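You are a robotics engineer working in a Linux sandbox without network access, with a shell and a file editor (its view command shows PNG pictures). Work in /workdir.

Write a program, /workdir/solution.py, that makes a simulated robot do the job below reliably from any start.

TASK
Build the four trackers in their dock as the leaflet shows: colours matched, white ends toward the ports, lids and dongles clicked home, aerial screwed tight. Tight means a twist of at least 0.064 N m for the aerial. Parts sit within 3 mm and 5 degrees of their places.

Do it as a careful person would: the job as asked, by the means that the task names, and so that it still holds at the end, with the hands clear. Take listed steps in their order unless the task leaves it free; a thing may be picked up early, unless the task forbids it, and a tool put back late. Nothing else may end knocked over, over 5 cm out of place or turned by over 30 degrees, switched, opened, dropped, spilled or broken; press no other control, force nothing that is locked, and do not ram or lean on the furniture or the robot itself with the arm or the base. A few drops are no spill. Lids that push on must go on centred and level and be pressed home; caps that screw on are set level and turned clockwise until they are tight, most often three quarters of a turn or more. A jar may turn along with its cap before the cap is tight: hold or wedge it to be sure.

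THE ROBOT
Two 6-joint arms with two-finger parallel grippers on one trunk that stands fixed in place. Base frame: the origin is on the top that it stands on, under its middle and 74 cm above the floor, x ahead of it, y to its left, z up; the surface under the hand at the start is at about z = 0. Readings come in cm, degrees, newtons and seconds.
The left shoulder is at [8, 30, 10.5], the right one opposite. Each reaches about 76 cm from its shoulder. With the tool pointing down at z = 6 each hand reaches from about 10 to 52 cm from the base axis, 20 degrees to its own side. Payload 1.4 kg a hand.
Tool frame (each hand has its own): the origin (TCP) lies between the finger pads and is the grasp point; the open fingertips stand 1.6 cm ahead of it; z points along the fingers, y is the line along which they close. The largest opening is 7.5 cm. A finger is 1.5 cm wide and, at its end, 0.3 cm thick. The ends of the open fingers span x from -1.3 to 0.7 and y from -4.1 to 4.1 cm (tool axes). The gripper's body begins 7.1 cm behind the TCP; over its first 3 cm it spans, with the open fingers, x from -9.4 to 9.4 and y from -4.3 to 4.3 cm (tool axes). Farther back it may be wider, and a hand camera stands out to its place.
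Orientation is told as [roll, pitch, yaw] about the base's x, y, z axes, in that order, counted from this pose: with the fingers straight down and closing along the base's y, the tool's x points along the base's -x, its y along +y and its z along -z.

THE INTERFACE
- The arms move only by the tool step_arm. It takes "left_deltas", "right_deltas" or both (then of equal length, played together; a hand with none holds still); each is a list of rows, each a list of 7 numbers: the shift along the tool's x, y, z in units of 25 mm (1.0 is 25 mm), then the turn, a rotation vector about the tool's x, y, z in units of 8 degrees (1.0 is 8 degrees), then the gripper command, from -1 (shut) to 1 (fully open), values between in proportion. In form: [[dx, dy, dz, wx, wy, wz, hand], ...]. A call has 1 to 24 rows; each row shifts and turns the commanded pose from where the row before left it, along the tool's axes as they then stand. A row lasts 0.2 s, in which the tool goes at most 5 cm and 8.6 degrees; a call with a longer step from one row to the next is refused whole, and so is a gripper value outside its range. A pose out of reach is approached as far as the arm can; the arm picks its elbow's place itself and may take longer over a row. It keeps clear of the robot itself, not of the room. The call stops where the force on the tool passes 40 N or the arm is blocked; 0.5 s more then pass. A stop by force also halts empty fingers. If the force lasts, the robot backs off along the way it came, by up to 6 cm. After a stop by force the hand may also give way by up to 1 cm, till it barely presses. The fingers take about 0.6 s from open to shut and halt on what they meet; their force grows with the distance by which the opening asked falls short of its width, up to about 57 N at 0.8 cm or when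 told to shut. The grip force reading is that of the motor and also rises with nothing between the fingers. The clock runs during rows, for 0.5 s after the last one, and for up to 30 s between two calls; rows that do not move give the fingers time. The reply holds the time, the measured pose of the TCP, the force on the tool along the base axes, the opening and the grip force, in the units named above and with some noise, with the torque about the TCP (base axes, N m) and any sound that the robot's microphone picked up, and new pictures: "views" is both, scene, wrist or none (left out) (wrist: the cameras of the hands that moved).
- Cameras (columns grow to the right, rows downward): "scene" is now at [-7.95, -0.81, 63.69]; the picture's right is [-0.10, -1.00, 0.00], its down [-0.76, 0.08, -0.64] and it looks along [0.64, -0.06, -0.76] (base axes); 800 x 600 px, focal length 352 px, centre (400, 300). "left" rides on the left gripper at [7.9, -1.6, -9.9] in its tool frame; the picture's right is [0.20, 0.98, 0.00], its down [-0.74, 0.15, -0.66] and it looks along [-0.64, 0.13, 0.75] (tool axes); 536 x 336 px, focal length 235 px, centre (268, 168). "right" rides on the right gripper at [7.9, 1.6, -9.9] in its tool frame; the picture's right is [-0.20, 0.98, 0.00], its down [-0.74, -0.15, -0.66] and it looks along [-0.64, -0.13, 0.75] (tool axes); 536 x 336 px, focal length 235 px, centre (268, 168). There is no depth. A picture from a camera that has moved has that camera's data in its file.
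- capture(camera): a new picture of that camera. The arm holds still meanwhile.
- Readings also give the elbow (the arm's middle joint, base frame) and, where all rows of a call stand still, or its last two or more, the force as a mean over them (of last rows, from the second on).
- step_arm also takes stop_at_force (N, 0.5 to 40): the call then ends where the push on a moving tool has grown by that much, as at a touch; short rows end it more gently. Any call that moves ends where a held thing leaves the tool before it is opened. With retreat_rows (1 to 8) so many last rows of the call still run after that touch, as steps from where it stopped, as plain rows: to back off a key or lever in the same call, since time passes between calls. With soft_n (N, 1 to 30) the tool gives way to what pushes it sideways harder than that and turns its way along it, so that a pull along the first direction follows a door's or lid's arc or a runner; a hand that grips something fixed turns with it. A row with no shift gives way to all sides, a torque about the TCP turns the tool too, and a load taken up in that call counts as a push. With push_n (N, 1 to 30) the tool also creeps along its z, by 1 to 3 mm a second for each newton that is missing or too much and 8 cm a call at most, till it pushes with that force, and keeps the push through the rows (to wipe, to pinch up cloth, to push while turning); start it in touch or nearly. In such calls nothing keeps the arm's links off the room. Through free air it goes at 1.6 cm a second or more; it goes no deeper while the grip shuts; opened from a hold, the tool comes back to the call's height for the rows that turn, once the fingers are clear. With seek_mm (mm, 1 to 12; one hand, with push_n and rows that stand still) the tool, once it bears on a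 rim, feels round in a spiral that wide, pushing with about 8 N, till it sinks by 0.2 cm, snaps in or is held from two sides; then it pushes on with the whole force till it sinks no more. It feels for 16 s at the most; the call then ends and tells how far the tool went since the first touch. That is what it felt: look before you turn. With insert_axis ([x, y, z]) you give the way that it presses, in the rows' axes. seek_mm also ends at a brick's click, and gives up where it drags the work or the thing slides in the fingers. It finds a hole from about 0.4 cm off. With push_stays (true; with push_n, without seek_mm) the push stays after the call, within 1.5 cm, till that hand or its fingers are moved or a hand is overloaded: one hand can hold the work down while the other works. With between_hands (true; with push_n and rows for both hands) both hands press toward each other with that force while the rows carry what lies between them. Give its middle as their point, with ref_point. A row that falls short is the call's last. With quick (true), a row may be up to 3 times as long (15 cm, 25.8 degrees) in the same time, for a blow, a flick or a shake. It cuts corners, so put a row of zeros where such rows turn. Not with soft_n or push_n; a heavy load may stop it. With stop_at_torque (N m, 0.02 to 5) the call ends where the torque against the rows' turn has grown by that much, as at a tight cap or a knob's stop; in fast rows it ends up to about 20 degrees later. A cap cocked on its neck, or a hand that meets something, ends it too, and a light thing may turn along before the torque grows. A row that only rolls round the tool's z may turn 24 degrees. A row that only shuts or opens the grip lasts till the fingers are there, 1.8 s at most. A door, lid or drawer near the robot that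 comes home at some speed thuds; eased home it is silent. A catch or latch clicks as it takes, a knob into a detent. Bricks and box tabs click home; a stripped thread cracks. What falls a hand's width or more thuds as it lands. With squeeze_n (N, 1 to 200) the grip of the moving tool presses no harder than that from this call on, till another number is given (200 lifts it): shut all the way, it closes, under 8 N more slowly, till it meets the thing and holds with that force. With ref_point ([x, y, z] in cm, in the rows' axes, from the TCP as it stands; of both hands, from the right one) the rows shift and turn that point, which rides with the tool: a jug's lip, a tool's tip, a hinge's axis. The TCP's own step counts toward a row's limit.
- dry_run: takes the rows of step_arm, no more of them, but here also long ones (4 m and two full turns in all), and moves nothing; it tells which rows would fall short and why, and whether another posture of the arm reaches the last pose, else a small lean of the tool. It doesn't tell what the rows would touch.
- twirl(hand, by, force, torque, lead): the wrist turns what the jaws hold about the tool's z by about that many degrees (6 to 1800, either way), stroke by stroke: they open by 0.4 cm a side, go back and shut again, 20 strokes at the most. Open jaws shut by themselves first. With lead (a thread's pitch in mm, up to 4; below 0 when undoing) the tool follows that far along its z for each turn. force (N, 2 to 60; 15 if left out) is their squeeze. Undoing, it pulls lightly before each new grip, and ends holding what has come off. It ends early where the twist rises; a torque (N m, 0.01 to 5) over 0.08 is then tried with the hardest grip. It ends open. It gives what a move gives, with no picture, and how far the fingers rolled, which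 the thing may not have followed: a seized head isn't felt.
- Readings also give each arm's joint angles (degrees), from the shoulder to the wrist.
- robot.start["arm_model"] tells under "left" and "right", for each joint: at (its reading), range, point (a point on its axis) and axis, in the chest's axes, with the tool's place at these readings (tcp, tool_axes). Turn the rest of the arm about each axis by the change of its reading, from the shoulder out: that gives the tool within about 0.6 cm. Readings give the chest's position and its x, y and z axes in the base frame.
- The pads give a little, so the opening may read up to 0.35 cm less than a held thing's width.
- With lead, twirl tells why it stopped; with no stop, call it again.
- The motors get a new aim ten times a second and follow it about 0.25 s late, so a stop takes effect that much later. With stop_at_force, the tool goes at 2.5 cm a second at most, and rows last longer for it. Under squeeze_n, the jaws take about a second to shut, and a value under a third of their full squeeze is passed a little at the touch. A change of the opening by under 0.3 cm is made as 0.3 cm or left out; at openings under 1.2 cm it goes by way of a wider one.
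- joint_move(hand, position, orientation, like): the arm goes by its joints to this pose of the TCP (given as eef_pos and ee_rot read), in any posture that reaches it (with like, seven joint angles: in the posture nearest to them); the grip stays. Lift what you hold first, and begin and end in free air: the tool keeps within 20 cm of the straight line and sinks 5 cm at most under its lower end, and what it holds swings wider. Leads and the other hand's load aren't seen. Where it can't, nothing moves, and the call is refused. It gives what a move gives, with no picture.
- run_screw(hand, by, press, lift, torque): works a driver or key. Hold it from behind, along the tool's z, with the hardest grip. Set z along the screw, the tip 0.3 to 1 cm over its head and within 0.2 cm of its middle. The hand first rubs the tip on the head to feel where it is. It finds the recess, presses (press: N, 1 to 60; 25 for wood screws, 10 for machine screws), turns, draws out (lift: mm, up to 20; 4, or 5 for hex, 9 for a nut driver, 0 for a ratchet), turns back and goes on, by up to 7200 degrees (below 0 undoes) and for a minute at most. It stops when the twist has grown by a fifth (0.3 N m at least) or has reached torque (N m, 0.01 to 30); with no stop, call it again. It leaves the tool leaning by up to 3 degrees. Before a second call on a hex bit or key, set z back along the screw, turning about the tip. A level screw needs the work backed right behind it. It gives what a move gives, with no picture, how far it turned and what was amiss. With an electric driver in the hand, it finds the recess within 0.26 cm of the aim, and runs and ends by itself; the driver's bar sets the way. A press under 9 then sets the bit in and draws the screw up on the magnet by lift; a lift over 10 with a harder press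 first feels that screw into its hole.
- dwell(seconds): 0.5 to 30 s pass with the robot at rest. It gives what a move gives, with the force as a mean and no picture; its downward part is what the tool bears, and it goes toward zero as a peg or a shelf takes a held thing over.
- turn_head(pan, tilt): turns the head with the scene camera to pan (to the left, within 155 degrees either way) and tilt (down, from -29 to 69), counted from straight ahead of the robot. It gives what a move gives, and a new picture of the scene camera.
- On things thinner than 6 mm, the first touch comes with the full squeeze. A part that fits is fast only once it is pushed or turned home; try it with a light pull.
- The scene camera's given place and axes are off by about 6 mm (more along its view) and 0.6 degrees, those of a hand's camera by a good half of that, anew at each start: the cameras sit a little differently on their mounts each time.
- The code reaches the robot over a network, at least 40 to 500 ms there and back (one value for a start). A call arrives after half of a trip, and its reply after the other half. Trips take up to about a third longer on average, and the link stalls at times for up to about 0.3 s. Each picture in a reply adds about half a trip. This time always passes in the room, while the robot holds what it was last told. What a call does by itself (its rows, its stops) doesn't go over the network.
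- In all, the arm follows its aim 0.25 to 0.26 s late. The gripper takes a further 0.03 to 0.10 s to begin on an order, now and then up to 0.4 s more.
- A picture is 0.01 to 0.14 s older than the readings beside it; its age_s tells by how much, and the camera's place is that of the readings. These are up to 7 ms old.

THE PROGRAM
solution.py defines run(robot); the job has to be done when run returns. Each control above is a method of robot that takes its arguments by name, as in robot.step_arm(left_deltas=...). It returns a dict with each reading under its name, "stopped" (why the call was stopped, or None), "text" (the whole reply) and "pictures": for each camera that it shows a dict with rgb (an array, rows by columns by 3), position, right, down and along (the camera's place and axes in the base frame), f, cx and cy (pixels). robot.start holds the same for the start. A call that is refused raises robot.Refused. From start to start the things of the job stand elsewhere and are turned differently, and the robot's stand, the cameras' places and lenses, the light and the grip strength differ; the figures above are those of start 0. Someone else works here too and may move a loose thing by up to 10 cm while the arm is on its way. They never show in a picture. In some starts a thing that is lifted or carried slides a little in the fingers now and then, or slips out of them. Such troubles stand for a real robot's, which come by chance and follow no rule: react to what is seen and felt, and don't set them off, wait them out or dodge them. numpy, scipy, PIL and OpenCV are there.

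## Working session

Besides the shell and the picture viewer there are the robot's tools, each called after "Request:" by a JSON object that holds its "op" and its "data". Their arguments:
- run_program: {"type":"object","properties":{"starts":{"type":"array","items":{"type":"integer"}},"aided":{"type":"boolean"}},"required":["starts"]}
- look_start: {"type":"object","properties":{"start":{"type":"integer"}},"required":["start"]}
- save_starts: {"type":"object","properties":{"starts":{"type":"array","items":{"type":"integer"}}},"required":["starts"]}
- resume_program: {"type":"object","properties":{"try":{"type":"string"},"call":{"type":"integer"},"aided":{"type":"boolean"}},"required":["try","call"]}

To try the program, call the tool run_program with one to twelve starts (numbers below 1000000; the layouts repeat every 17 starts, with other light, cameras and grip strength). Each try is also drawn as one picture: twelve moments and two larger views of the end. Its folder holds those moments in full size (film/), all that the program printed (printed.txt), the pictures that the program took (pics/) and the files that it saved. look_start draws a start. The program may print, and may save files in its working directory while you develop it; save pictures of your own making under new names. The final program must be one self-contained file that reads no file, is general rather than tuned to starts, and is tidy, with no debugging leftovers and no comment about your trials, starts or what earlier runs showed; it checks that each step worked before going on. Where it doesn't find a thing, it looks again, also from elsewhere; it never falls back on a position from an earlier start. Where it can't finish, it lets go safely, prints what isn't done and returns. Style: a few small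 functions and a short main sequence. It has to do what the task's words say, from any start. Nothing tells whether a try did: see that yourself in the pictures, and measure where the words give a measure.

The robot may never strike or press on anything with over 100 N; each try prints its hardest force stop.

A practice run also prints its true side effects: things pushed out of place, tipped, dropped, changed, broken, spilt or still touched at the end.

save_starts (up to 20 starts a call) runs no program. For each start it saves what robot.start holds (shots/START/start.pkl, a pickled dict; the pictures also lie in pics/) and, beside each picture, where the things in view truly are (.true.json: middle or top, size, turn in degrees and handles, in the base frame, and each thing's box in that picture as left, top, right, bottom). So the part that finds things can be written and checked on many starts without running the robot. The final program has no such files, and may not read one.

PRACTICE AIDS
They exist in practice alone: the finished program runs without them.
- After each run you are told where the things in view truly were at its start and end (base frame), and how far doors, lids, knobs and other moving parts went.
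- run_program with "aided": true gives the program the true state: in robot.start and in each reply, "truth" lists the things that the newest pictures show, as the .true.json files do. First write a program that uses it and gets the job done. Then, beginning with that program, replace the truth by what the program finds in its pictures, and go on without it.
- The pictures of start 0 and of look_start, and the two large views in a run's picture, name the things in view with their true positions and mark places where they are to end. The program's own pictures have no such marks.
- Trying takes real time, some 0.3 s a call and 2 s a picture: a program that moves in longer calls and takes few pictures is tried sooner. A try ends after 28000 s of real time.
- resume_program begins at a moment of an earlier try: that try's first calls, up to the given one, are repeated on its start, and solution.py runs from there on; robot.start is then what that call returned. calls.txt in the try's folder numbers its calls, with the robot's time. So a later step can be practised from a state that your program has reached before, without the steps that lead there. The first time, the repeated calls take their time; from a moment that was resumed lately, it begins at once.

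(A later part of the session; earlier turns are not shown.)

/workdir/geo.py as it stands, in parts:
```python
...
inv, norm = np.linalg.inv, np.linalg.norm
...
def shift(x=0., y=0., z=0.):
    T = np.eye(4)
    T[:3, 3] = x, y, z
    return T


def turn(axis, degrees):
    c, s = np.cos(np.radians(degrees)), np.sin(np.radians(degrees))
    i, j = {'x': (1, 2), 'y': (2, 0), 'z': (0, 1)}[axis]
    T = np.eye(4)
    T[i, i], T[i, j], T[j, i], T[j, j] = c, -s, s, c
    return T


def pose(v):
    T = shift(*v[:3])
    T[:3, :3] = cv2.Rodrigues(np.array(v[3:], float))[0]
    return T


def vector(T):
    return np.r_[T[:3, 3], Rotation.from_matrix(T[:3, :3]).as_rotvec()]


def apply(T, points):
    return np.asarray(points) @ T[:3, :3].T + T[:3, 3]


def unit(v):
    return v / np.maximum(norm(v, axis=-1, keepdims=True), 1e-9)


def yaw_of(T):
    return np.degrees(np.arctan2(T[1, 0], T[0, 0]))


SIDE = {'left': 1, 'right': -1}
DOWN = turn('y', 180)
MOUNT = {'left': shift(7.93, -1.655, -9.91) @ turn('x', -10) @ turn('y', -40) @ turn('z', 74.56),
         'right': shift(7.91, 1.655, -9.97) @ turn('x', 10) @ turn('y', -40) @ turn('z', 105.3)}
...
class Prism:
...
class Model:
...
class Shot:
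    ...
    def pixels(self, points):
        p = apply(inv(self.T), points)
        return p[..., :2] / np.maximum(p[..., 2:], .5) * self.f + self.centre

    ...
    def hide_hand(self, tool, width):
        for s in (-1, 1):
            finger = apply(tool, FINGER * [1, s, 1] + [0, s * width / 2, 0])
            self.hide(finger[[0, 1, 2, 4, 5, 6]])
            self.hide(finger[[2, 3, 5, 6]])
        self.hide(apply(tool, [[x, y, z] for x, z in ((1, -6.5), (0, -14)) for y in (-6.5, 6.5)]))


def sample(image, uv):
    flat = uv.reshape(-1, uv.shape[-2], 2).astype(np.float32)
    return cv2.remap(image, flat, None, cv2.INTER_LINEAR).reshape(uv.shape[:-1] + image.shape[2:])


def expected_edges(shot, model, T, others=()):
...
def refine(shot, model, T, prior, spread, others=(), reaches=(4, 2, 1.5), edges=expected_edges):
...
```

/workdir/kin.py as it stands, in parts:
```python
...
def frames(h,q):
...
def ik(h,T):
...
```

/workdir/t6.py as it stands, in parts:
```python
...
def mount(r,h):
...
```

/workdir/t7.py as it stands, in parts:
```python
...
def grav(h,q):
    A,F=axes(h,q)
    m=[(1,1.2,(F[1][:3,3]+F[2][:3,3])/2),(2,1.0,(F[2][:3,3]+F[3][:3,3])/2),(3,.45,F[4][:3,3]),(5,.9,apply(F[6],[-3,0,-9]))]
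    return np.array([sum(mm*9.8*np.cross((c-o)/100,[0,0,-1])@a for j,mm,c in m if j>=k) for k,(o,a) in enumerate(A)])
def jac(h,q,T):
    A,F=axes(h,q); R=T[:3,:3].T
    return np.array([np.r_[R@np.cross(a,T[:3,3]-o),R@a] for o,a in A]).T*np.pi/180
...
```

```bash
cd /workdir; cat > t8.py <<'EOF'
from t7 import *
for st in (1,9):
    W,out=pickle.load(open(f'cal{st}.pkl','rb')); W[2,3]=2.5
    for h in SIDE:
        O=[o for o in out if o[0]==h and o[4]>.6]
        Q=np.array([ik(h,o[1]) for o in O]); G=np.array([grav(h,q) for q in Q]); S=np.array([np.sign(q-ik(h,o[6][-1])) for q,o in zip(Q,O)])
        Y=np.array([vector(inv(o[1])@W@o[2]) for o in O])
        def adj(T): return np.array([vector(inv(T)@pose(1e-4*e)@T)/1e-4 for e in np.eye(6)]).T
        for name in ('base','J1tilt','links'):
            A=[]
            for o,q,g,s in zip(O,Q,G,S):
                F=frames(h,q); J=jac(h,q,o[1]); L=[-adj(o[2])[:,[0,1,2,5]],np.eye(6),J,J*g,J*s]
                if name=='J1tilt': L+=[adj(inv(shift(6,30*SIDE[h],10.5))@o[1])*[.1,.1,.1,.01,.01,.01]]
                if name=='links': L+=[adj(inv(F[k])@o[1])*[.1,.1,.1,.01,.01,.01] for k in range(6)]
                A.append(np.hstack(L))
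            A=np.array(A); sg=np.array([.04,.04,.04,.002,.002,.002]); pr=np.r_[.05,.05,.1,.008,[.05]*3,[.003]*3,[2]*6,[.3]*6,[.2]*6,[2]*(A.shape[2]-28)]; w=np.ones((len(O),6))
            for it in range(8):
                B=(A*(w/sg)[...,None]).reshape(-1,A.shape[2]); x=np.linalg.solve(B.T@B+np.diag(1/pr**2),B.T@(Y*w/sg).ravel()); E=Y-A@x; w=1/np.sqrt(1+(E/sg/2)**2)
            print(st,h,name,'rms mm',(1.48*np.median(abs(E[:,:3]),0)*10).round(2),'deg',np.degrees(1.48*np.median(abs(E[:,3:]),0)).round(2))
            if h=='right' and name!='base' : print(x[10:].reshape(-1,6).round(2))
            if h=='right' and name=='base' and st==9:
                for k in np.argsort(Q[:,0])[::2]: print(Q[k].round(0),O[k][1][:3,3].round(0),(E[k,:3]*10).round(1),np.degrees(E[k,3:]).round(2))
EOF
python3 t8.py
```

```text
1 left base rms mm [0.56 0.66 0.34] deg [0.09 0.12 0.11]
1 left J1tilt rms mm [0.28 0.21 0.25] deg [0.05 0.05 0.05]
1 left links rms mm [0.38 0.42 0.52] deg [0.07 0.12 0.05]
1 right base rms mm [0.39 0.53 1.17] deg [0.21 0.18 0.2 ]
1 right J1tilt rms mm [0.25 0.32 0.15] deg [0.07 0.09 0.03]
[[-0.04  0.41 -0.13  0.34  0.65 -1.37]
 [ 0.    0.07  0.11  0.55  0.54  0.1 ]
 [-0.15 -0.04 -0.01 -0.03 -0.06 -0.05]
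 [ 2.04  2.73 -2.18 -0.08 -2.2  -0.02]]
1 right links rms mm [0.39 0.42 0.47] deg [0.17 0.14 0.07]
[[ 0.29 -0.78  0.23  0.45  0.11 -1.23]
 [ 0.    0.1   0.04  0.54 -0.3   0.01]
 [-0.16 -0.06 -0.02 -0.03 -0.04 -0.04]
 [ 0.79 -1.27 -3.23 -2.05  0.2   0.16]
 [-0.22 -1.27 -0.26  0.02 -0.45 -0.22]
 [-0.21 -1.27  0.65 -0.05  0.13  0.41]
 [-1.24 -1.27  0.02  1.    0.26  0.95]
 [-1.24  4.04 -0.43  0.06  0.08 -0.7 ]
 [-0.65 -0.38 -0.43 -0.35  0.46 -0.7 ]]
9 left base rms mm [0.49 0.4  0.41] deg [0.08 0.09 0.11]
9 left J1tilt rms mm [0.19 0.22 0.28] deg [0.08 0.08 0.07]
9 left links rms mm [0.27 0.19 0.39] deg [0.08 0.09 0.07]
9 right base rms mm [0.68 0.48 1.37] deg [0.19 0.22 0.18]
[ 21. -20. 134.  52.  77.  79.] [ 24. -14.   9.] [0.8 0.9 0. ] [-0.51 -0.02 -0.29]
[ 27.  -4. 125.  63.  70. 109.] [ 24. -11.   8.] [ 0.4  0.1 -0.5] [-0.23  0.18  0.  ]
[31. 26. 84. 80. 85. 66.] [31. -9.  9.] [-1.   0.3 -2.3] [-0.39 -0.02 -0.14]
[ 31.  13. 103.  69.  89.  22.] [ 28. -15.   8.] [-0.3 -0.3 -1.2] [-0.15 -0.16  0.02]
[32. 30. 72. 84. 85. 61.] [33. -7. 11.] [ 0.7  0.7 -2.2] [-0.13 -0.14  0.28]
[40. 11. 94. 81. 75.  6.] [ 23. -10.  13.] [-0.5  0.4  0.1] [ 0.02 -0.16  0.19]
[ 41.   2. 104.  63.  98. -13.] [ 30. -14.  12.] [-0.6  0.3 -0.7] [-0.11 -0.21 -0.11]
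[ 41.  -6. 121.  60. 106. 111.] [ 27. -12.   7.] [ 0.6 -0.4 -0.1] [ 0.03 -0.01 -0.07]
[ 44.  -5. 120.  68.  74. -90.] [ 22. -14.   7.] [-0.1 -0.5  0.1] [0.16 0.24 0.02]
[45. 14. 96. 69. 81. 19.] [24. -6. 10.] [ 0.1 -0.7 -0.2] [ 0.29  0.04 -0.1 ]
[ 48. -20. 133.  60.  89. 105.] [ 17. -11.   7.] [-0.5 -0.9  1.3] [ 0.17 -0.25  0.01]
[ 49.   3. 106.  55. 100.  45.] [27. -6. 10.] [ 0.6  0.8 -0.2] [ 0.05  0.04 -0.01]
[ 54.   4. 105.  68.  94. -81.] [28. -9. 11.] [-0.4 -0.   0.4] [-0.02  0.11 -0.09]
[ 58.  23.  77.  78. 109.  98.] [28.  2. 12.] [ 0.2 -0.8 -0.1] [ 0.21 -0.07 -0.23]
[ 63.   9. 100.  78.  97. -41.] [ 22. -10.  11.] [-0.4 -0.3  1. ] [-0.    0.29  0.14]
[ 68.  -1. 117.  64.  91. -26.] [ 17. -10.   8.] [ 1.1 -0.   1.6] [0.09 0.7  0.17]
[ 69. -14. 113.  71. 101.  -4.] [ 16. -12.  14.] [0.6 0.7 1.7] [ 0.22  0.63 -0.01]
[ 72.  18.  97.  73. 107. -79.] [24. -3.  9.] [-0.   0.3  2.4] [-0.55  0.26  0.01]
[ 74.   9. 110.  67. 104. -69.] [21. -7.  8.] [ 0.1 -0.   1.6] [-0.1   0.01  0.14]
[ 81.   6. 104.  75. 106.   2.] [14. -8. 11.] [ 0.3 -0.2  2.7] [ 0.19  0.75 -0.05]
9 right J1tilt rms mm [0.35 0.3  0.28] deg [0.1  0.12 0.12]
[[-0.58  0.38  0.64  0.05 -1.8  -3.8 ]
 [ 0.    0.04 -0.01  0.75  0.39  0.04]
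 [-0.14 -0.05 -0.02 -0.04 -0.09 -0.13]
 [ 2.32  0.73 -1.11 -0.55 -1.83 -0.33]]
9 right links rms mm [0.49 0.3  1.  ] deg [0.15 0.14 0.11]
[[-0.74 -0.46  0.42  0.05 -1.48 -2.7 ]
 [ 0.    0.05  0.09  0.54 -0.2   0.01]
 [-0.14 -0.05  0.   -0.04 -0.1  -0.14]
 [-0.26 -1.42 -1.32 -1.19  0.   -0.42]
 [-0.19 -1.42 -0.05 -0.38 -0.26  0.13]
 [ 0.16 -1.42 -0.29 -0.18  0.24 -0.34]
 [-2.23 -1.42 -0.32  0.2   0.03  1.23]
 [-2.23  5.17 -0.01 -0.85  0.08 -1.55]
 [-0.71 -0.89 -0.01 -0.59  0.36 -1.55]]
```

```bash
cd /workdir
cat > arm.py <<'EOF'
from geo import *

UPPER, FORE, BEND = 26.4, np.hypot(24.5, 6), np.degrees(np.arctan2(6, 24.5))
LIMITS = np.array([[-148, -88, 2, -88, 2, -118], [173, 118, 175, 88, 178, 118]])


def links(s, q):
    frames = [shift(6, 30 * s, 10.5) @ turn('z', -s * q[0])]
    for offset, axis, angle in (((2, 0, 0), 'y', q[1]), ((0, 0, UPPER), 'y', q[2]), ((-6, 0, 24.5), 'y', q[3]),
                                ((0, 0, 7.4), 'x', -s * (q[4] - 90)), ((0, 0, 0), 'z', -s * q[5])):
        frames.append(frames[-1] @ shift(*offset) @ turn(axis, angle))
    return frames + [frames[-1] @ shift(4.4, 0, 16.63)]


def joints(s, T):
    wrist = apply(T, [-4.4, 0, -16.63]) - [6, 30 * s, 10.5]
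    swing = np.degrees(np.arctan2(wrist[1], wrist[0]))
    L = turn('z', -swing) @ T
    pitch, lean = np.degrees(np.arctan2(L[0, 2], L[2, 2])) % 360, -np.degrees(np.arcsin(np.clip(L[1, 2], -1, 1)))
    r = np.hypot(*wrist[:2]) - 2 - 7.4 * np.sin(np.radians(pitch))
    z = wrist[2] - 7.4 * np.cos(np.radians(pitch))
    elbow = np.arccos(np.clip((r * r + z * z - UPPER ** 2 - FORE ** 2) / (2 * UPPER * FORE), -1, 1))
    a = np.degrees(np.arctan2(r, z) - np.arctan2(FORE * np.sin(elbow), UPPER + FORE * np.cos(elbow)))
    b = np.degrees(elbow) + BEND
    return np.array([-s * swing, a, b, pitch - a - b, 90 - s * lean, -s * yaw_of(turn('x', -lean) @ turn('y', -pitch) @ L)])


def slack(q):
    return min((q - LIMITS[0]).min(), (LIMITS[1] - q).min(), q[2] - BEND - 8)


def between(A, B, t):
    T = A @ pose(vector(inv(A) @ B) * t)
    return T


def apart(A, B):
    v = vector(inv(A) @ B)
    return norm(v[:3]), np.degrees(norm(v[3:]))


def straight(A, B, step=2.5, angle=6.):
    d, a = apart(A, B)
    n = max(1, int(np.ceil(max(d / step, a / angle))))
    return [between(A, B, i / n) for i in range(1, n + 1)]
EOF
cat > parts.py <<'EOF'
from geo import *
HUE={'red':(.72,.14,.14),'yellow':(1.0,.82,.14),'green':(.16,.62,.27),'blue':(.22,.36,.9)}
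GREY=(.62,.68,.78); H=2.5
BAYS=dict(zip(HUE,(-10.5,-3.5,3.5,10.5)))
pr=[Prism('solid',GREY,0,0,14.46,6.485,-H,0,.5)]
for c,x in BAYS.items():
    pr+=[Prism('paint',HUE[c],x+s*1.425,4.4,.37,1.195,-.01,0) for s in(-1,1)]
    pr+=[Prism('paint',HUE[c],x,-5.9,2.19,.39,-.01,0),Prism('paint',(1.1,1.15,1.2),x,1.345,.815,.267,-.01,0),
         Prism('hole',(.55,.6,.69),x,-2.2,2.25,3.04,-.57,0),Prism('hole',(.12,.12,.12),x,4.4,.625,.254,-1.2,0)]
DOCK=Model(*pr,step=.35)
EOF
cat > ex.py <<'EOF'
"""experiment helper: calibrated arms, uses truth for first guesses"""
import pickle, time, sys, os
from arm import *
from parts import *
from t6 import mount, overlay
from vis import save
SKIP=('left_','right_','time','chest','head','left joints','right joints')
def down(p,yaw=0,tilt=0,roll=0): return shift(*p)@turn('z',yaw)@DOWN@turn('y',tilt)@turn('x',roll)
BODY=np.array([[0,4,1.6],[0,-4,1.6]]+[[x,y,-7.1] for x in(-9.4,9.4) for y in(-4.3,4.3)])
class World:
    def __init__(s,robot,state=None):
        s.rb=robot; s.r=robot.start; s.log=[]
        s.arms={h:Arm(s,h) for h in SIDE}
        if state:
            st=pickle.load(open(state,'rb')); s.dock=st['dock']
            for h,a in s.arms.items(): a.x,a.mount=st[h]
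        else:
            for h,a in s.arms.items(): a.mount=mount(s.r,h)
            s.dock=s.truth('dock'); s.dock[2,3]=H
    def keep(s,name): pickle.dump({'dock':s.dock,**{h:(a.x,a.mount) for h,a in s.arms.items()}},open(name,'wb'))
    def thing(s,name,near=None):
        L=[t for t in s.r['truth'] if name in t['name']]
        if near is not None: L.sort(key=lambda t:norm(np.array(t['centre'][:2])-near[:2]))
        return L[0] if L else None
    def truth(s,name,near=None):
        t=s.thing(name,near); return shift(*t['centre'])@turn('z',t['yaw'])
    def rel(s,name,near=None):
        t=s.thing(name,near)
        if t is None: return None
        d=s.thing('dock'); T=inv(s.truth('dock'))@s.truth(name,near)
        return name,T[:2,3].round(2).tolist(),t['centre'][2],round(yaw_of(T)),t['tilt'],t['foot_top_z']
    def dump(s): pickle.dump(s.log,open('log.pkl','wb'))
class Arm:
    def __init__(s,w,h):
        s.w,s.h,s.s=w,h,SIDE[h]; s.x=np.zeros(18); s.cmd=s.read(); r=w.r
        s.g=-1 if r[h+'_grip_force']>1.5 else min(1,r[h+'_width']/3.75-1)
    def read(s):
        r=s.w.r; T=shift(*r[s.h+'_eef_pos']); a=r[s.h+'_ee_rot']
        return T@turn('z',a[2])@turn('y',a[1])@turn('x',a[0])@DOWN
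    def base(s,x): B=shift(6,30*s.s,10.5); return B@pose(x[:6])@inv(B)
    def true(s,T=None,x=None):
        x=s.x if x is None else x; T=s.read() if T is None else T
        return s.base(x)@links(s.s,joints(s.s,T)+x[6:12])[-1]@pose(x[12:])
    def q(s,T): return joints(s.s,inv(s.base(s.x))@T@inv(pose(s.x[12:])))-s.x[6:12]
    def aim(s,T): return links(s.s,s.q(T))[-1]
    def show(s,tag=''):
        r=s.w.r; h=s.h; print(tag,'t',r['time'],s.true()[:3,3].round(2),'F',r[h+'_force'],'M',r[h+'_moment'],'w',r[h+'_width'],r[h+'_grip_force'],r['stopped'],[l for l in r['text'].split('\n') if not l.startswith(SKIP)])
    def play(s,path,hold=0,**kw):
        rows=[]
        for T in path:
            v=vector(inv(s.cmd)@T); rows.append([*map(float,v[:3]/2.5),*map(float,np.degrees(v[3:])/8),s.g]); s.cmd=T
        rows+=[[0]*6+[s.g]]*hold
        for i in range(0,len(rows),24):
            k=dict(kw)
            if i+24<len(rows): k.pop('views',None)
            s.w.r=s.w.rb.step_arm(**{s.h+'_deltas':rows[i:i+24]},**k)
            if s.w.r['stopped'] or 'out of reach' in s.w.r['text']: s.show('STOP'); s.cmd=s.read(); break
        if kw.get('push_n') or kw.get('soft_n'): s.cmd=s.read()
        return s.w.r
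    def line(s,T,step=2.5,**kw): return s.play(straight(s.cmd,s.aim(T),step),**kw)
    def jpath(s,T):
        qa,qb=joints(s.s,s.cmd),s.q(T); n=1
        while True:
            P=[links(s.s,qa+(qb-qa)*i/n)[-1] for i in range(n+1)]
            if all(apart(a,b)[0]<3 and apart(a,b)[1]<7 for a,b in zip(P,P[1:])): return P[1:]
            n+=1+n//6
    def jmove(s,T,**kw): return s.play(s.jpath(T),**kw)
    def settle(s,T,tol=.05,n=6,gain=1.):
        A=s.aim(T)
        for i in range(n):
            tip=shift(0,0,1.5); e=vector(inv(s.read()@tip)@A@tip)
            if norm(e[:3])<tol and norm(e[3:])<.012: break
            s.play([s.cmd@tip@pose(gain*e)@inv(tip)])
        return i,vector(inv(s.read())@A)
    def grip(s,g,**kw): s.g=g; return s.play([],hold=1,**kw)
    def opening(s,w,**kw): return s.grip(w/3.75-1,**kw)
    def shot(s,tag='',fresh=True):
        if fresh or s.h not in s.w.r['pictures']: s.w.r=s.w.rb.capture(camera=s.h)
        r=s.w.r; p=r['pictures'][s.h]; tool=s.true()
        sh=Shot(p,tool@s.mount); sh.hide_hand(tool,r[s.h+'_width']); sh.tool=tool; sh.read=s.read()
        s.w.log.append(dict(tag=tag,h=s.h,pic=p,tool=tool,mount=s.mount,width=r[s.h+'_width'],truth=r.get('truth'),dock=s.w.dock)); return sh
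def coarse_dock(sh,W):
    P,ac,step=expected_edges(sh,DOCK,W); k=norm(step-step.mean(1)[:,None],axis=1)>.2
    g=np.stack(np.meshgrid(*[np.arange(-2.4,2.41,.2)]*2,[0],[0],[0],np.radians([-3,0,3])),-1).reshape(-1,6)
    uv=np.array([sh.pixels(apply(W@pose(v),P[k])) for v in g]); w=unit(step[k]-step[k].mean(1)[:,None])
    sc=((sample(sh.rgb,uv+3*ac[k])-sample(sh.rgb,uv-3*ac[k]))*w).sum(2).mean(1)
    return refine(sh,DOCK,W@pose(g[sc.argmax()]),W,[2,2,1,.06,.06,.06],reaches=(7,4,2,1.5))
def calibrate(w,N=8):
    from scipy.optimize import least_squares
    rng=np.random.default_rng(1); c=w.dock[:3,3]; obs=[]
    for h,a in w.arms.items():
        a.jmove(down([30,22*a.s,13])); n=0
        for it in range(20000):
            p=c+[rng.uniform(-18,18),rng.uniform(-22,22),0]; p[2]=rng.uniform(7,14)
            B=down(p,rng.uniform(-180,180),rng.normal(0,14),rng.normal(0,12))
            if slack(a.q(B))<3: continue
            Pc=apply(inv(B@MOUNT[h]),c)
            if Pc[2]<0 or abs(Pc[0]/Pc[2])>.5 or not -.5<Pc[1]/Pc[2]<-.1: continue
            P=a.jpath(B); pts=np.vstack([apply(T,BODY) for T in P])
            if pts[:,2].min()<4.6 or pts[:,0].max()>46 or np.hypot(pts[:,0],pts[:,1]).min()<9 or (pts[:,1]<-38).any(): continue
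            if np.hypot(pts[:,0]-6,abs(pts[:,1])-30).min()<9: continue
            a.play(P,views='wrist'); sh=a.shot('cal',False); T,q,I=coarse_dock(sh,w.dock); n+=1
            if q>.6: obs.append((a,sh.read,inv(T)@sh.tool))
            if n>=N: break
        a.jmove(down([25,22*a.s,14])); a.jmove(down([22,42*a.s,16],60*a.s))
    sp=np.r_[.3,.3,.3,.015,.015,.005,.5,.7,1,1.5,2.5,2.5,.04,.04,.04,.003,.003,.003]
    def res(z):
        X=dict(zip(SIDE,z[3:].reshape(2,18)*sp)); D=w.dock@pose([z[0],z[1],0,0,0,z[2]*.02])
        return np.r_[np.concatenate([vector(inv(D@rel)@a.true(rd,X[a.h]))/[.07,.07,.05,.002,.002,.002] for a,rd,rel in obs]),z[:2]/.05,z[2:]]
    r=least_squares(res,np.zeros(39),loss='soft_l1',f_scale=2)
    for a,x in zip(w.arms.values(),r.x[3:].reshape(2,18)): a.x=x*sp; print(a.h,a.x.round(3))
    w.dock=w.dock@pose([r.x[0],r.x[1],0,0,0,r.x[2]*.02]); print('cal',len(obs),np.abs(r.fun[:-39]).mean())
EOF
cat > solution.py <<'EOF'
import sys
sys.path.insert(0, '/workdir')
from ex import *
def run(robot):
    w=World(robot); start=robot.start['truth']; calibrate(w); w.keep('/workdir/state1.pkl')
    print('calls so far', w.r['time'])
    L,R=w.arms['left'],w.arms['right']
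    def around(a,name,c,yaws,z=3.2):
        a.jmove(down([c[0],c[1],11],yaws[0]))
        for k,y in enumerate(yaws):
            T=down([c[0],c[1],z+(k%2)*1.5],y)@shift(-1.5*(k%3-1),0,0)
            if slack(a.q(T))<2: continue
            a.jmove(T@shift(0,0,-2)); a.line(T,views='wrist'); a.shot(name,False)
        a.line(T@shift(0,0,-6))
    around(L,'blue shell',(35.7,5.6),[-130,-90,-55,-20,10,35,70])
    around(L,'battery',(26.2,11.5),[60,30,0,-47,-90,-137])
    around(L,'yellow shell',(19.8,27.1),[-114,-80,-60])
    around(L,'battery',(33.9,27.1),[-93,-45,-3,45,87])
    # settling tests
    rng=np.random.default_rng(0); T=down([34,20,8],-30); L.jmove(T)
    def dither(T,amp,n):
        A=L.aim(T); d=np.array([1,1,1,.06,.06,.1])
        return [A@pose(d*amp*(1-i/n)*np.array([(-1)**i,(-1)**i,(-1)**i,(-1)**i,-(-1)**i,(-1)**i])) for i in range(n)]+[A]
    for mode in ('plain','dither','settle'):
        for k in range(7):
            L.line(T@pose(np.r_[rng.normal(0,2,3),rng.normal(0,.05,3)]))
            if mode=='dither': L.play(straight(L.cmd,L.aim(T))+dither(T,.35,10))
            else: L.line(T)
            n=L.settle(T)[0] if mode=='settle' else 0
            e=vector(inv(L.aim(T))@L.read()); print(mode,n,(e[:3]*10).round(1),np.degrees(e[3:]).round(1),(L.q(L.true())-L.q(T)).round(2))
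    L.jmove(down([22,42,16],60))
    R.jmove(down([25,-25,14]))
    around(R,'lid',(22.7,-29.9),[-70,-40,0,20,60,110])
    around(R,'blue dongle',(36.7,-28.8),[100,55,10,-35,-70],z=2.6)
    around(R,'lid',(43.4,-15.4),[-45,0,45,90],z=3.2)
    for y,z in((-60,11),(-20,12),(10,11),(-100,12)):
        R.jmove(down([33,-41,z+1],y),views='wrist'); R.shot('rack',False)
    print([t for t in w.r['truth'] if t['name'] in('aerial',)or'rack' in t['name']])
    w.dump()
EOF
```

```text
(no output)
```

Request:
{"op": "run_program", "data": {"starts": [1], "aided": true}}

```text
start 1: the program ran to its end; ended at 314 s after 199 calls; force stops 0; side effects: none; picture: runs/006_start1/film.png
truly, at the start (base frame, cm): charging dock middle [22.2, -8.9, 1.8], turned 170.0 degrees; red tracker shell middle [54.4, 41.6, 1.0], turned -157.0 degrees; battery middle [34.2, 36.0, 0.8], turned -62.0 degrees; yellow tracker shell middle [19.8, 27.1, 1.0], turned -114.0 degrees; battery middle [20.9, 18.6, 0.8], turned -157.0 degrees; green tracker shell middle [12.2, 6.7, 1.0], turned 64.0 degrees; battery middle [26.2, 11.5, 0.8], turned 133.0 degrees; blue tracker shell middle [35.7, 5.6, 1.0], turned -55.0 degrees; battery middle [33.9, 27.1, 0.8], turned -3.0 degrees; tracker lid middle [44.8, -6.9, 0.7], turned 114.0 degrees; red dongle middle [45.7, -22.6, 0.6], turned 63.0 degrees; tracker lid middle [22.7, -29.9, 0.7], turned 110.0 degrees; yellow dongle middle [49.7, -34.8, 0.6], turned -80.0 degrees; tracker lid middle [43.4, -15.4, 0.7], turned -45.0 degrees; green dongle middle [47.4, -29.6, 0.6], turned -100.0 degrees; tracker lid middle [60.2, -29.1, 0.7], turned 122.0 degrees
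truly, at the end (base frame, cm): charging dock middle [22.2, -8.9, 1.8], turned 170.0 degrees; red tracker shell middle [54.4, 41.6, 1.0], turned -157.0 degrees; battery middle [34.2, 36.0, 0.8], turned -62.0 degrees; yellow tracker shell middle [19.8, 27.1, 1.0], turned -114.0 degrees; battery middle [20.9, 18.6, 0.8], turned -157.0 degrees; green tracker shell middle [12.2, 6.7, 1.0], turned 64.0 degrees; battery middle [26.2, 11.5, 0.8], turned 133.0 degrees; blue tracker shell middle [35.7, 5.6, 1.0], turned -55.0 degrees; battery middle [41.5, 28.8, 0.8], turned -8.0 degrees; tracker lid middle [44.8, -6.9, 0.7], turned 114.0 degrees; red dongle middle [45.7, -22.6, 0.6], turned 63.0 degrees; tracker lid middle [22.7, -29.9, 0.7], turned 110.0 degrees; yellow dongle middle [49.7, -34.8, 0.6], turned -80.0 degrees; tracker lid middle [43.4, -15.4, 0.7], turned -45.0 degrees; green dongle middle [47.4, -29.6, 0.6], turned -100.0 degrees; tracker lid middle [60.2, -29.1, 0.7], turned 122.0 degrees
ain 0 [2.9 1.2 6. ] [ 0.3  0.7 -0.1] [-0.29  0.39  1.04 -0.66 -0.15 -0.26]
dither 0 [ 1.  -0.2  1.2] [-0.   0.4 -0.3] [0.03 0.2  0.09 0.1  0.1  0.27]
dither 0 [0.8 0.3 1. ] [0.1 0.3 0. ] [-0.06  0.18  0.05  0.1  -0.02 -0.12]
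dither 0 [-0.4  0.4  0.3] [-0.1 -0.1 -0. ] [-0.01  0.01  0.04 -0.16  0.11  0.03]
dither 0 [ 0.9  0.6 -0.1] [-0.1  0.2 -0.1] [-0.05  0.01  0.01  0.17  0.16 -0.01]
dither 0 [-0.1  0.9  0.5] [ 0.1  0.2 -0.1] [-0.16  0.29 -0.2   0.14 -0.04 -0.12]
dither 0 [1.  0.3 0.1] [ 0.1  0.3 -0.1] [-0.1   0.12 -0.07  0.28 -0.02 -0.06]
dither 0 [0.5 1.2 2. ] [-0.   0.4 -0.2] [-0.16  0.39  0.05 -0.03  0.09 -0.02]
settle 5 [-1.   0.3 -1.5] [-0.1 -0.4  0.1] [-0.   -0.2  -0.15 -0.04  0.05 -0.06]
settle 5 [ 0.6 -0.5 -0.3] [ 0.1 -0.2 -0. ] [ 0.01 -0.31  0.3  -0.16 -0.11  0.05]
settle 5 [-1.4  0.8  0.8] [ 0.1 -0.1 -0.1] [-0.15  0.3  -0.21 -0.16 -0.09 -0.01]
settle 5 [-0.2  0.2 -0. ] [-0.  -0.1  0.1] [-0.01 -0.04  0.03 -0.08  0.01 -0.07]
settle 5 [ 1.1  0.4 -1.3] [-0.   0.1 -0. ] [-0.09 -0.16 -0.05  0.33  0.04 -0.05]
settle 5 [ 1.9 -0.1  1.4] [0.1 0.4 0. ] [-0.02  0.05  0.32  0.05 -0.   -0.08]
settle 4 [-0.  -0.   0.2] [ 0.1 -0.1  0.1] [-0.03 -0.04  0.09 -0.11 -0.09 -0.09]
STOP t 260.5 [ 21.3  -30.45   5.89] F [0.3, -0.4, 0.4] M [0.01, 0.04, -0.01] w 7.5 0.0 None ["right hand out of reach, approached as far as the arm can: row 1 (row 1: the arm would meet the robot's body; short by 1.0 cm and 0.0 degrees)"]
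[{'name': 'red tracker shell', 'centre': [54.4, 41.6, 1.0], 'size': [4.4, 6.0, 1.9], 'yaw': -157.0, 'tilt': 0, 'foot_top_z': [0.0, 1.9]}, {'name': 'yellow tracker shell', 'centre': [19.8, 27.1, 1.0], 'size': [4.4, 6.0, 1.9], 'yaw': -114.0, 'tilt': 0, 'foot_top_z': [0.0, 1.9]}, {'name': 'green tracker shell', 'centre': [12.2, 6.7, 1.0], 'size': [4.4, 6.0, 1.9], 'yaw': 64.0, 'tilt': 0, 'foot_top_z': [0.0, 1.9]}, {'name': 'blue tracker shell', 'centre': [35.7, 5.6, 1.0], 'size': [4.4, 6.0, 1.9], 'yaw': -55.0, 'tilt': 0, 'foot_top_z': [0.0, 1.9]}, {'name': 'tracker lid', 'centre': [44.8, -6.9, 0.7], 'size': [4.4, 6.0, 1.4], 'yaw': 114.0, 'tilt': 0, 'foot_top_z': [0.0, 1.4]}, {'name': 'tracker lid', 'centre': [22.7, -29.9, 0.7], 'size': [4.4, 6.0, 1.4], 'yaw': 110.0, 'tilt': 0, 'foot_top_z': [0.0, 1.4]}, {'name': 'tracker lid', 'centre': [43.4, -15.4, 0.7], 'size': [4.4, 6.0, 1.4], 'yaw': -45.0, 'tilt': 0, 'foot_top_z': [0.0, 1.4]}, {'name': 'tracker lid', 'centre': [60.2, -29.1, 0.7], 'size': [4.4, 6.0, 1.4], 'yaw': 122.0, 'tilt': 0, 'foot_top_z': [0.0, 1.4]}]
```

```bash
cd /workdir && ls -la && wc -l *.py
```

```text
total 304
drwxr-xr-x  8 agent agent  4096 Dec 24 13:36 .
drwxr-xr-x 22 root  root   4096 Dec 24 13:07 ..
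-rw-r--r--  1 agent agent  1082 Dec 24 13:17 Ts.pkl
drwxr-xr-x  2 agent agent  4096 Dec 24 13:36 __pycache__
-rw-r--r--  1 agent agent  1799 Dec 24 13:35 arm.py
-rw-r--r--  1 agent agent  1936 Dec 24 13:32 bund.py
-rw-r--r--  1 agent agent 85144 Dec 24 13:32 cal1.pkl
-rw-r--r--  1 agent agent 85144 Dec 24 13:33 cal9.pkl
-rw-r--r--  1 agent agent  2334 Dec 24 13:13 dev.py
-rw-r--r--  1 agent agent  2943 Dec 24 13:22 dev2.py
-rw-r--r--  1 agent agent  6580 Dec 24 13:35 ex.py
-rw-r--r--  1 agent agent  9127 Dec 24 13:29 geo.py
-rw-r--r--  1 agent agent  2076 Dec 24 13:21 kin.py
-rw-r--r--  1 agent agent   838 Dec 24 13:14 mont.py
-rw-r--r--  1 agent agent   576 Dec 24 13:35 parts.py
drwxr-xr-x  2 agent agent  4096 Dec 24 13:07 pics
drwxr-xr-x 10 agent agent  4096 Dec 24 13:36 runs
drwxr-xr-x 19 agent agent  4096 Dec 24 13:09 shots
-rw-r--r--  1 agent agent  2023 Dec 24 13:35 solution.py
drwxr-xr-x  3 agent agent  4096 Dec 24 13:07 start0
-rw-r--r--  1 agent agent   976 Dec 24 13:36 state1.pkl
-rw-r--r--  1 agent agent   705 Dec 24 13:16 t1.py
-rw-r--r--  1 agent agent  2764 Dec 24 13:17 t2.py
-rw-r--r--  1 agent agent   427 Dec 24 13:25 t3.py
-rw-r--r--  1 agent agent  1162 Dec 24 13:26 t4.py
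-rw-r--r--  1 agent agent  2616 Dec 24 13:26 t5.py
-rw-r--r--  1 agent agent  4236 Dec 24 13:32 t6.py
-rw-r--r--  1 agent agent  2093 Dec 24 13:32 t7.py
-rw-r--r--  1 agent agent  1694 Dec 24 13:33 t8.py
drwxr-xr-x  2 agent agent  4096 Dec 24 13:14 v
-rw-r--r--  1 agent agent  2458 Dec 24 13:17 vis.py
   45 arm.py
   31 bund.py
   44 dev.py
   53 dev2.py
  112 ex.py
  203 geo.py
   45 kin.py
   17 mont.py
   10 parts.py
   39 solution.py
   13 t1.py
   45 t2.py
   10 t3.py
   16 t4.py
   43 t5.py
   68 t6.py
   31 t7.py
   22 t8.py
   47 vis.py
  894 total
```

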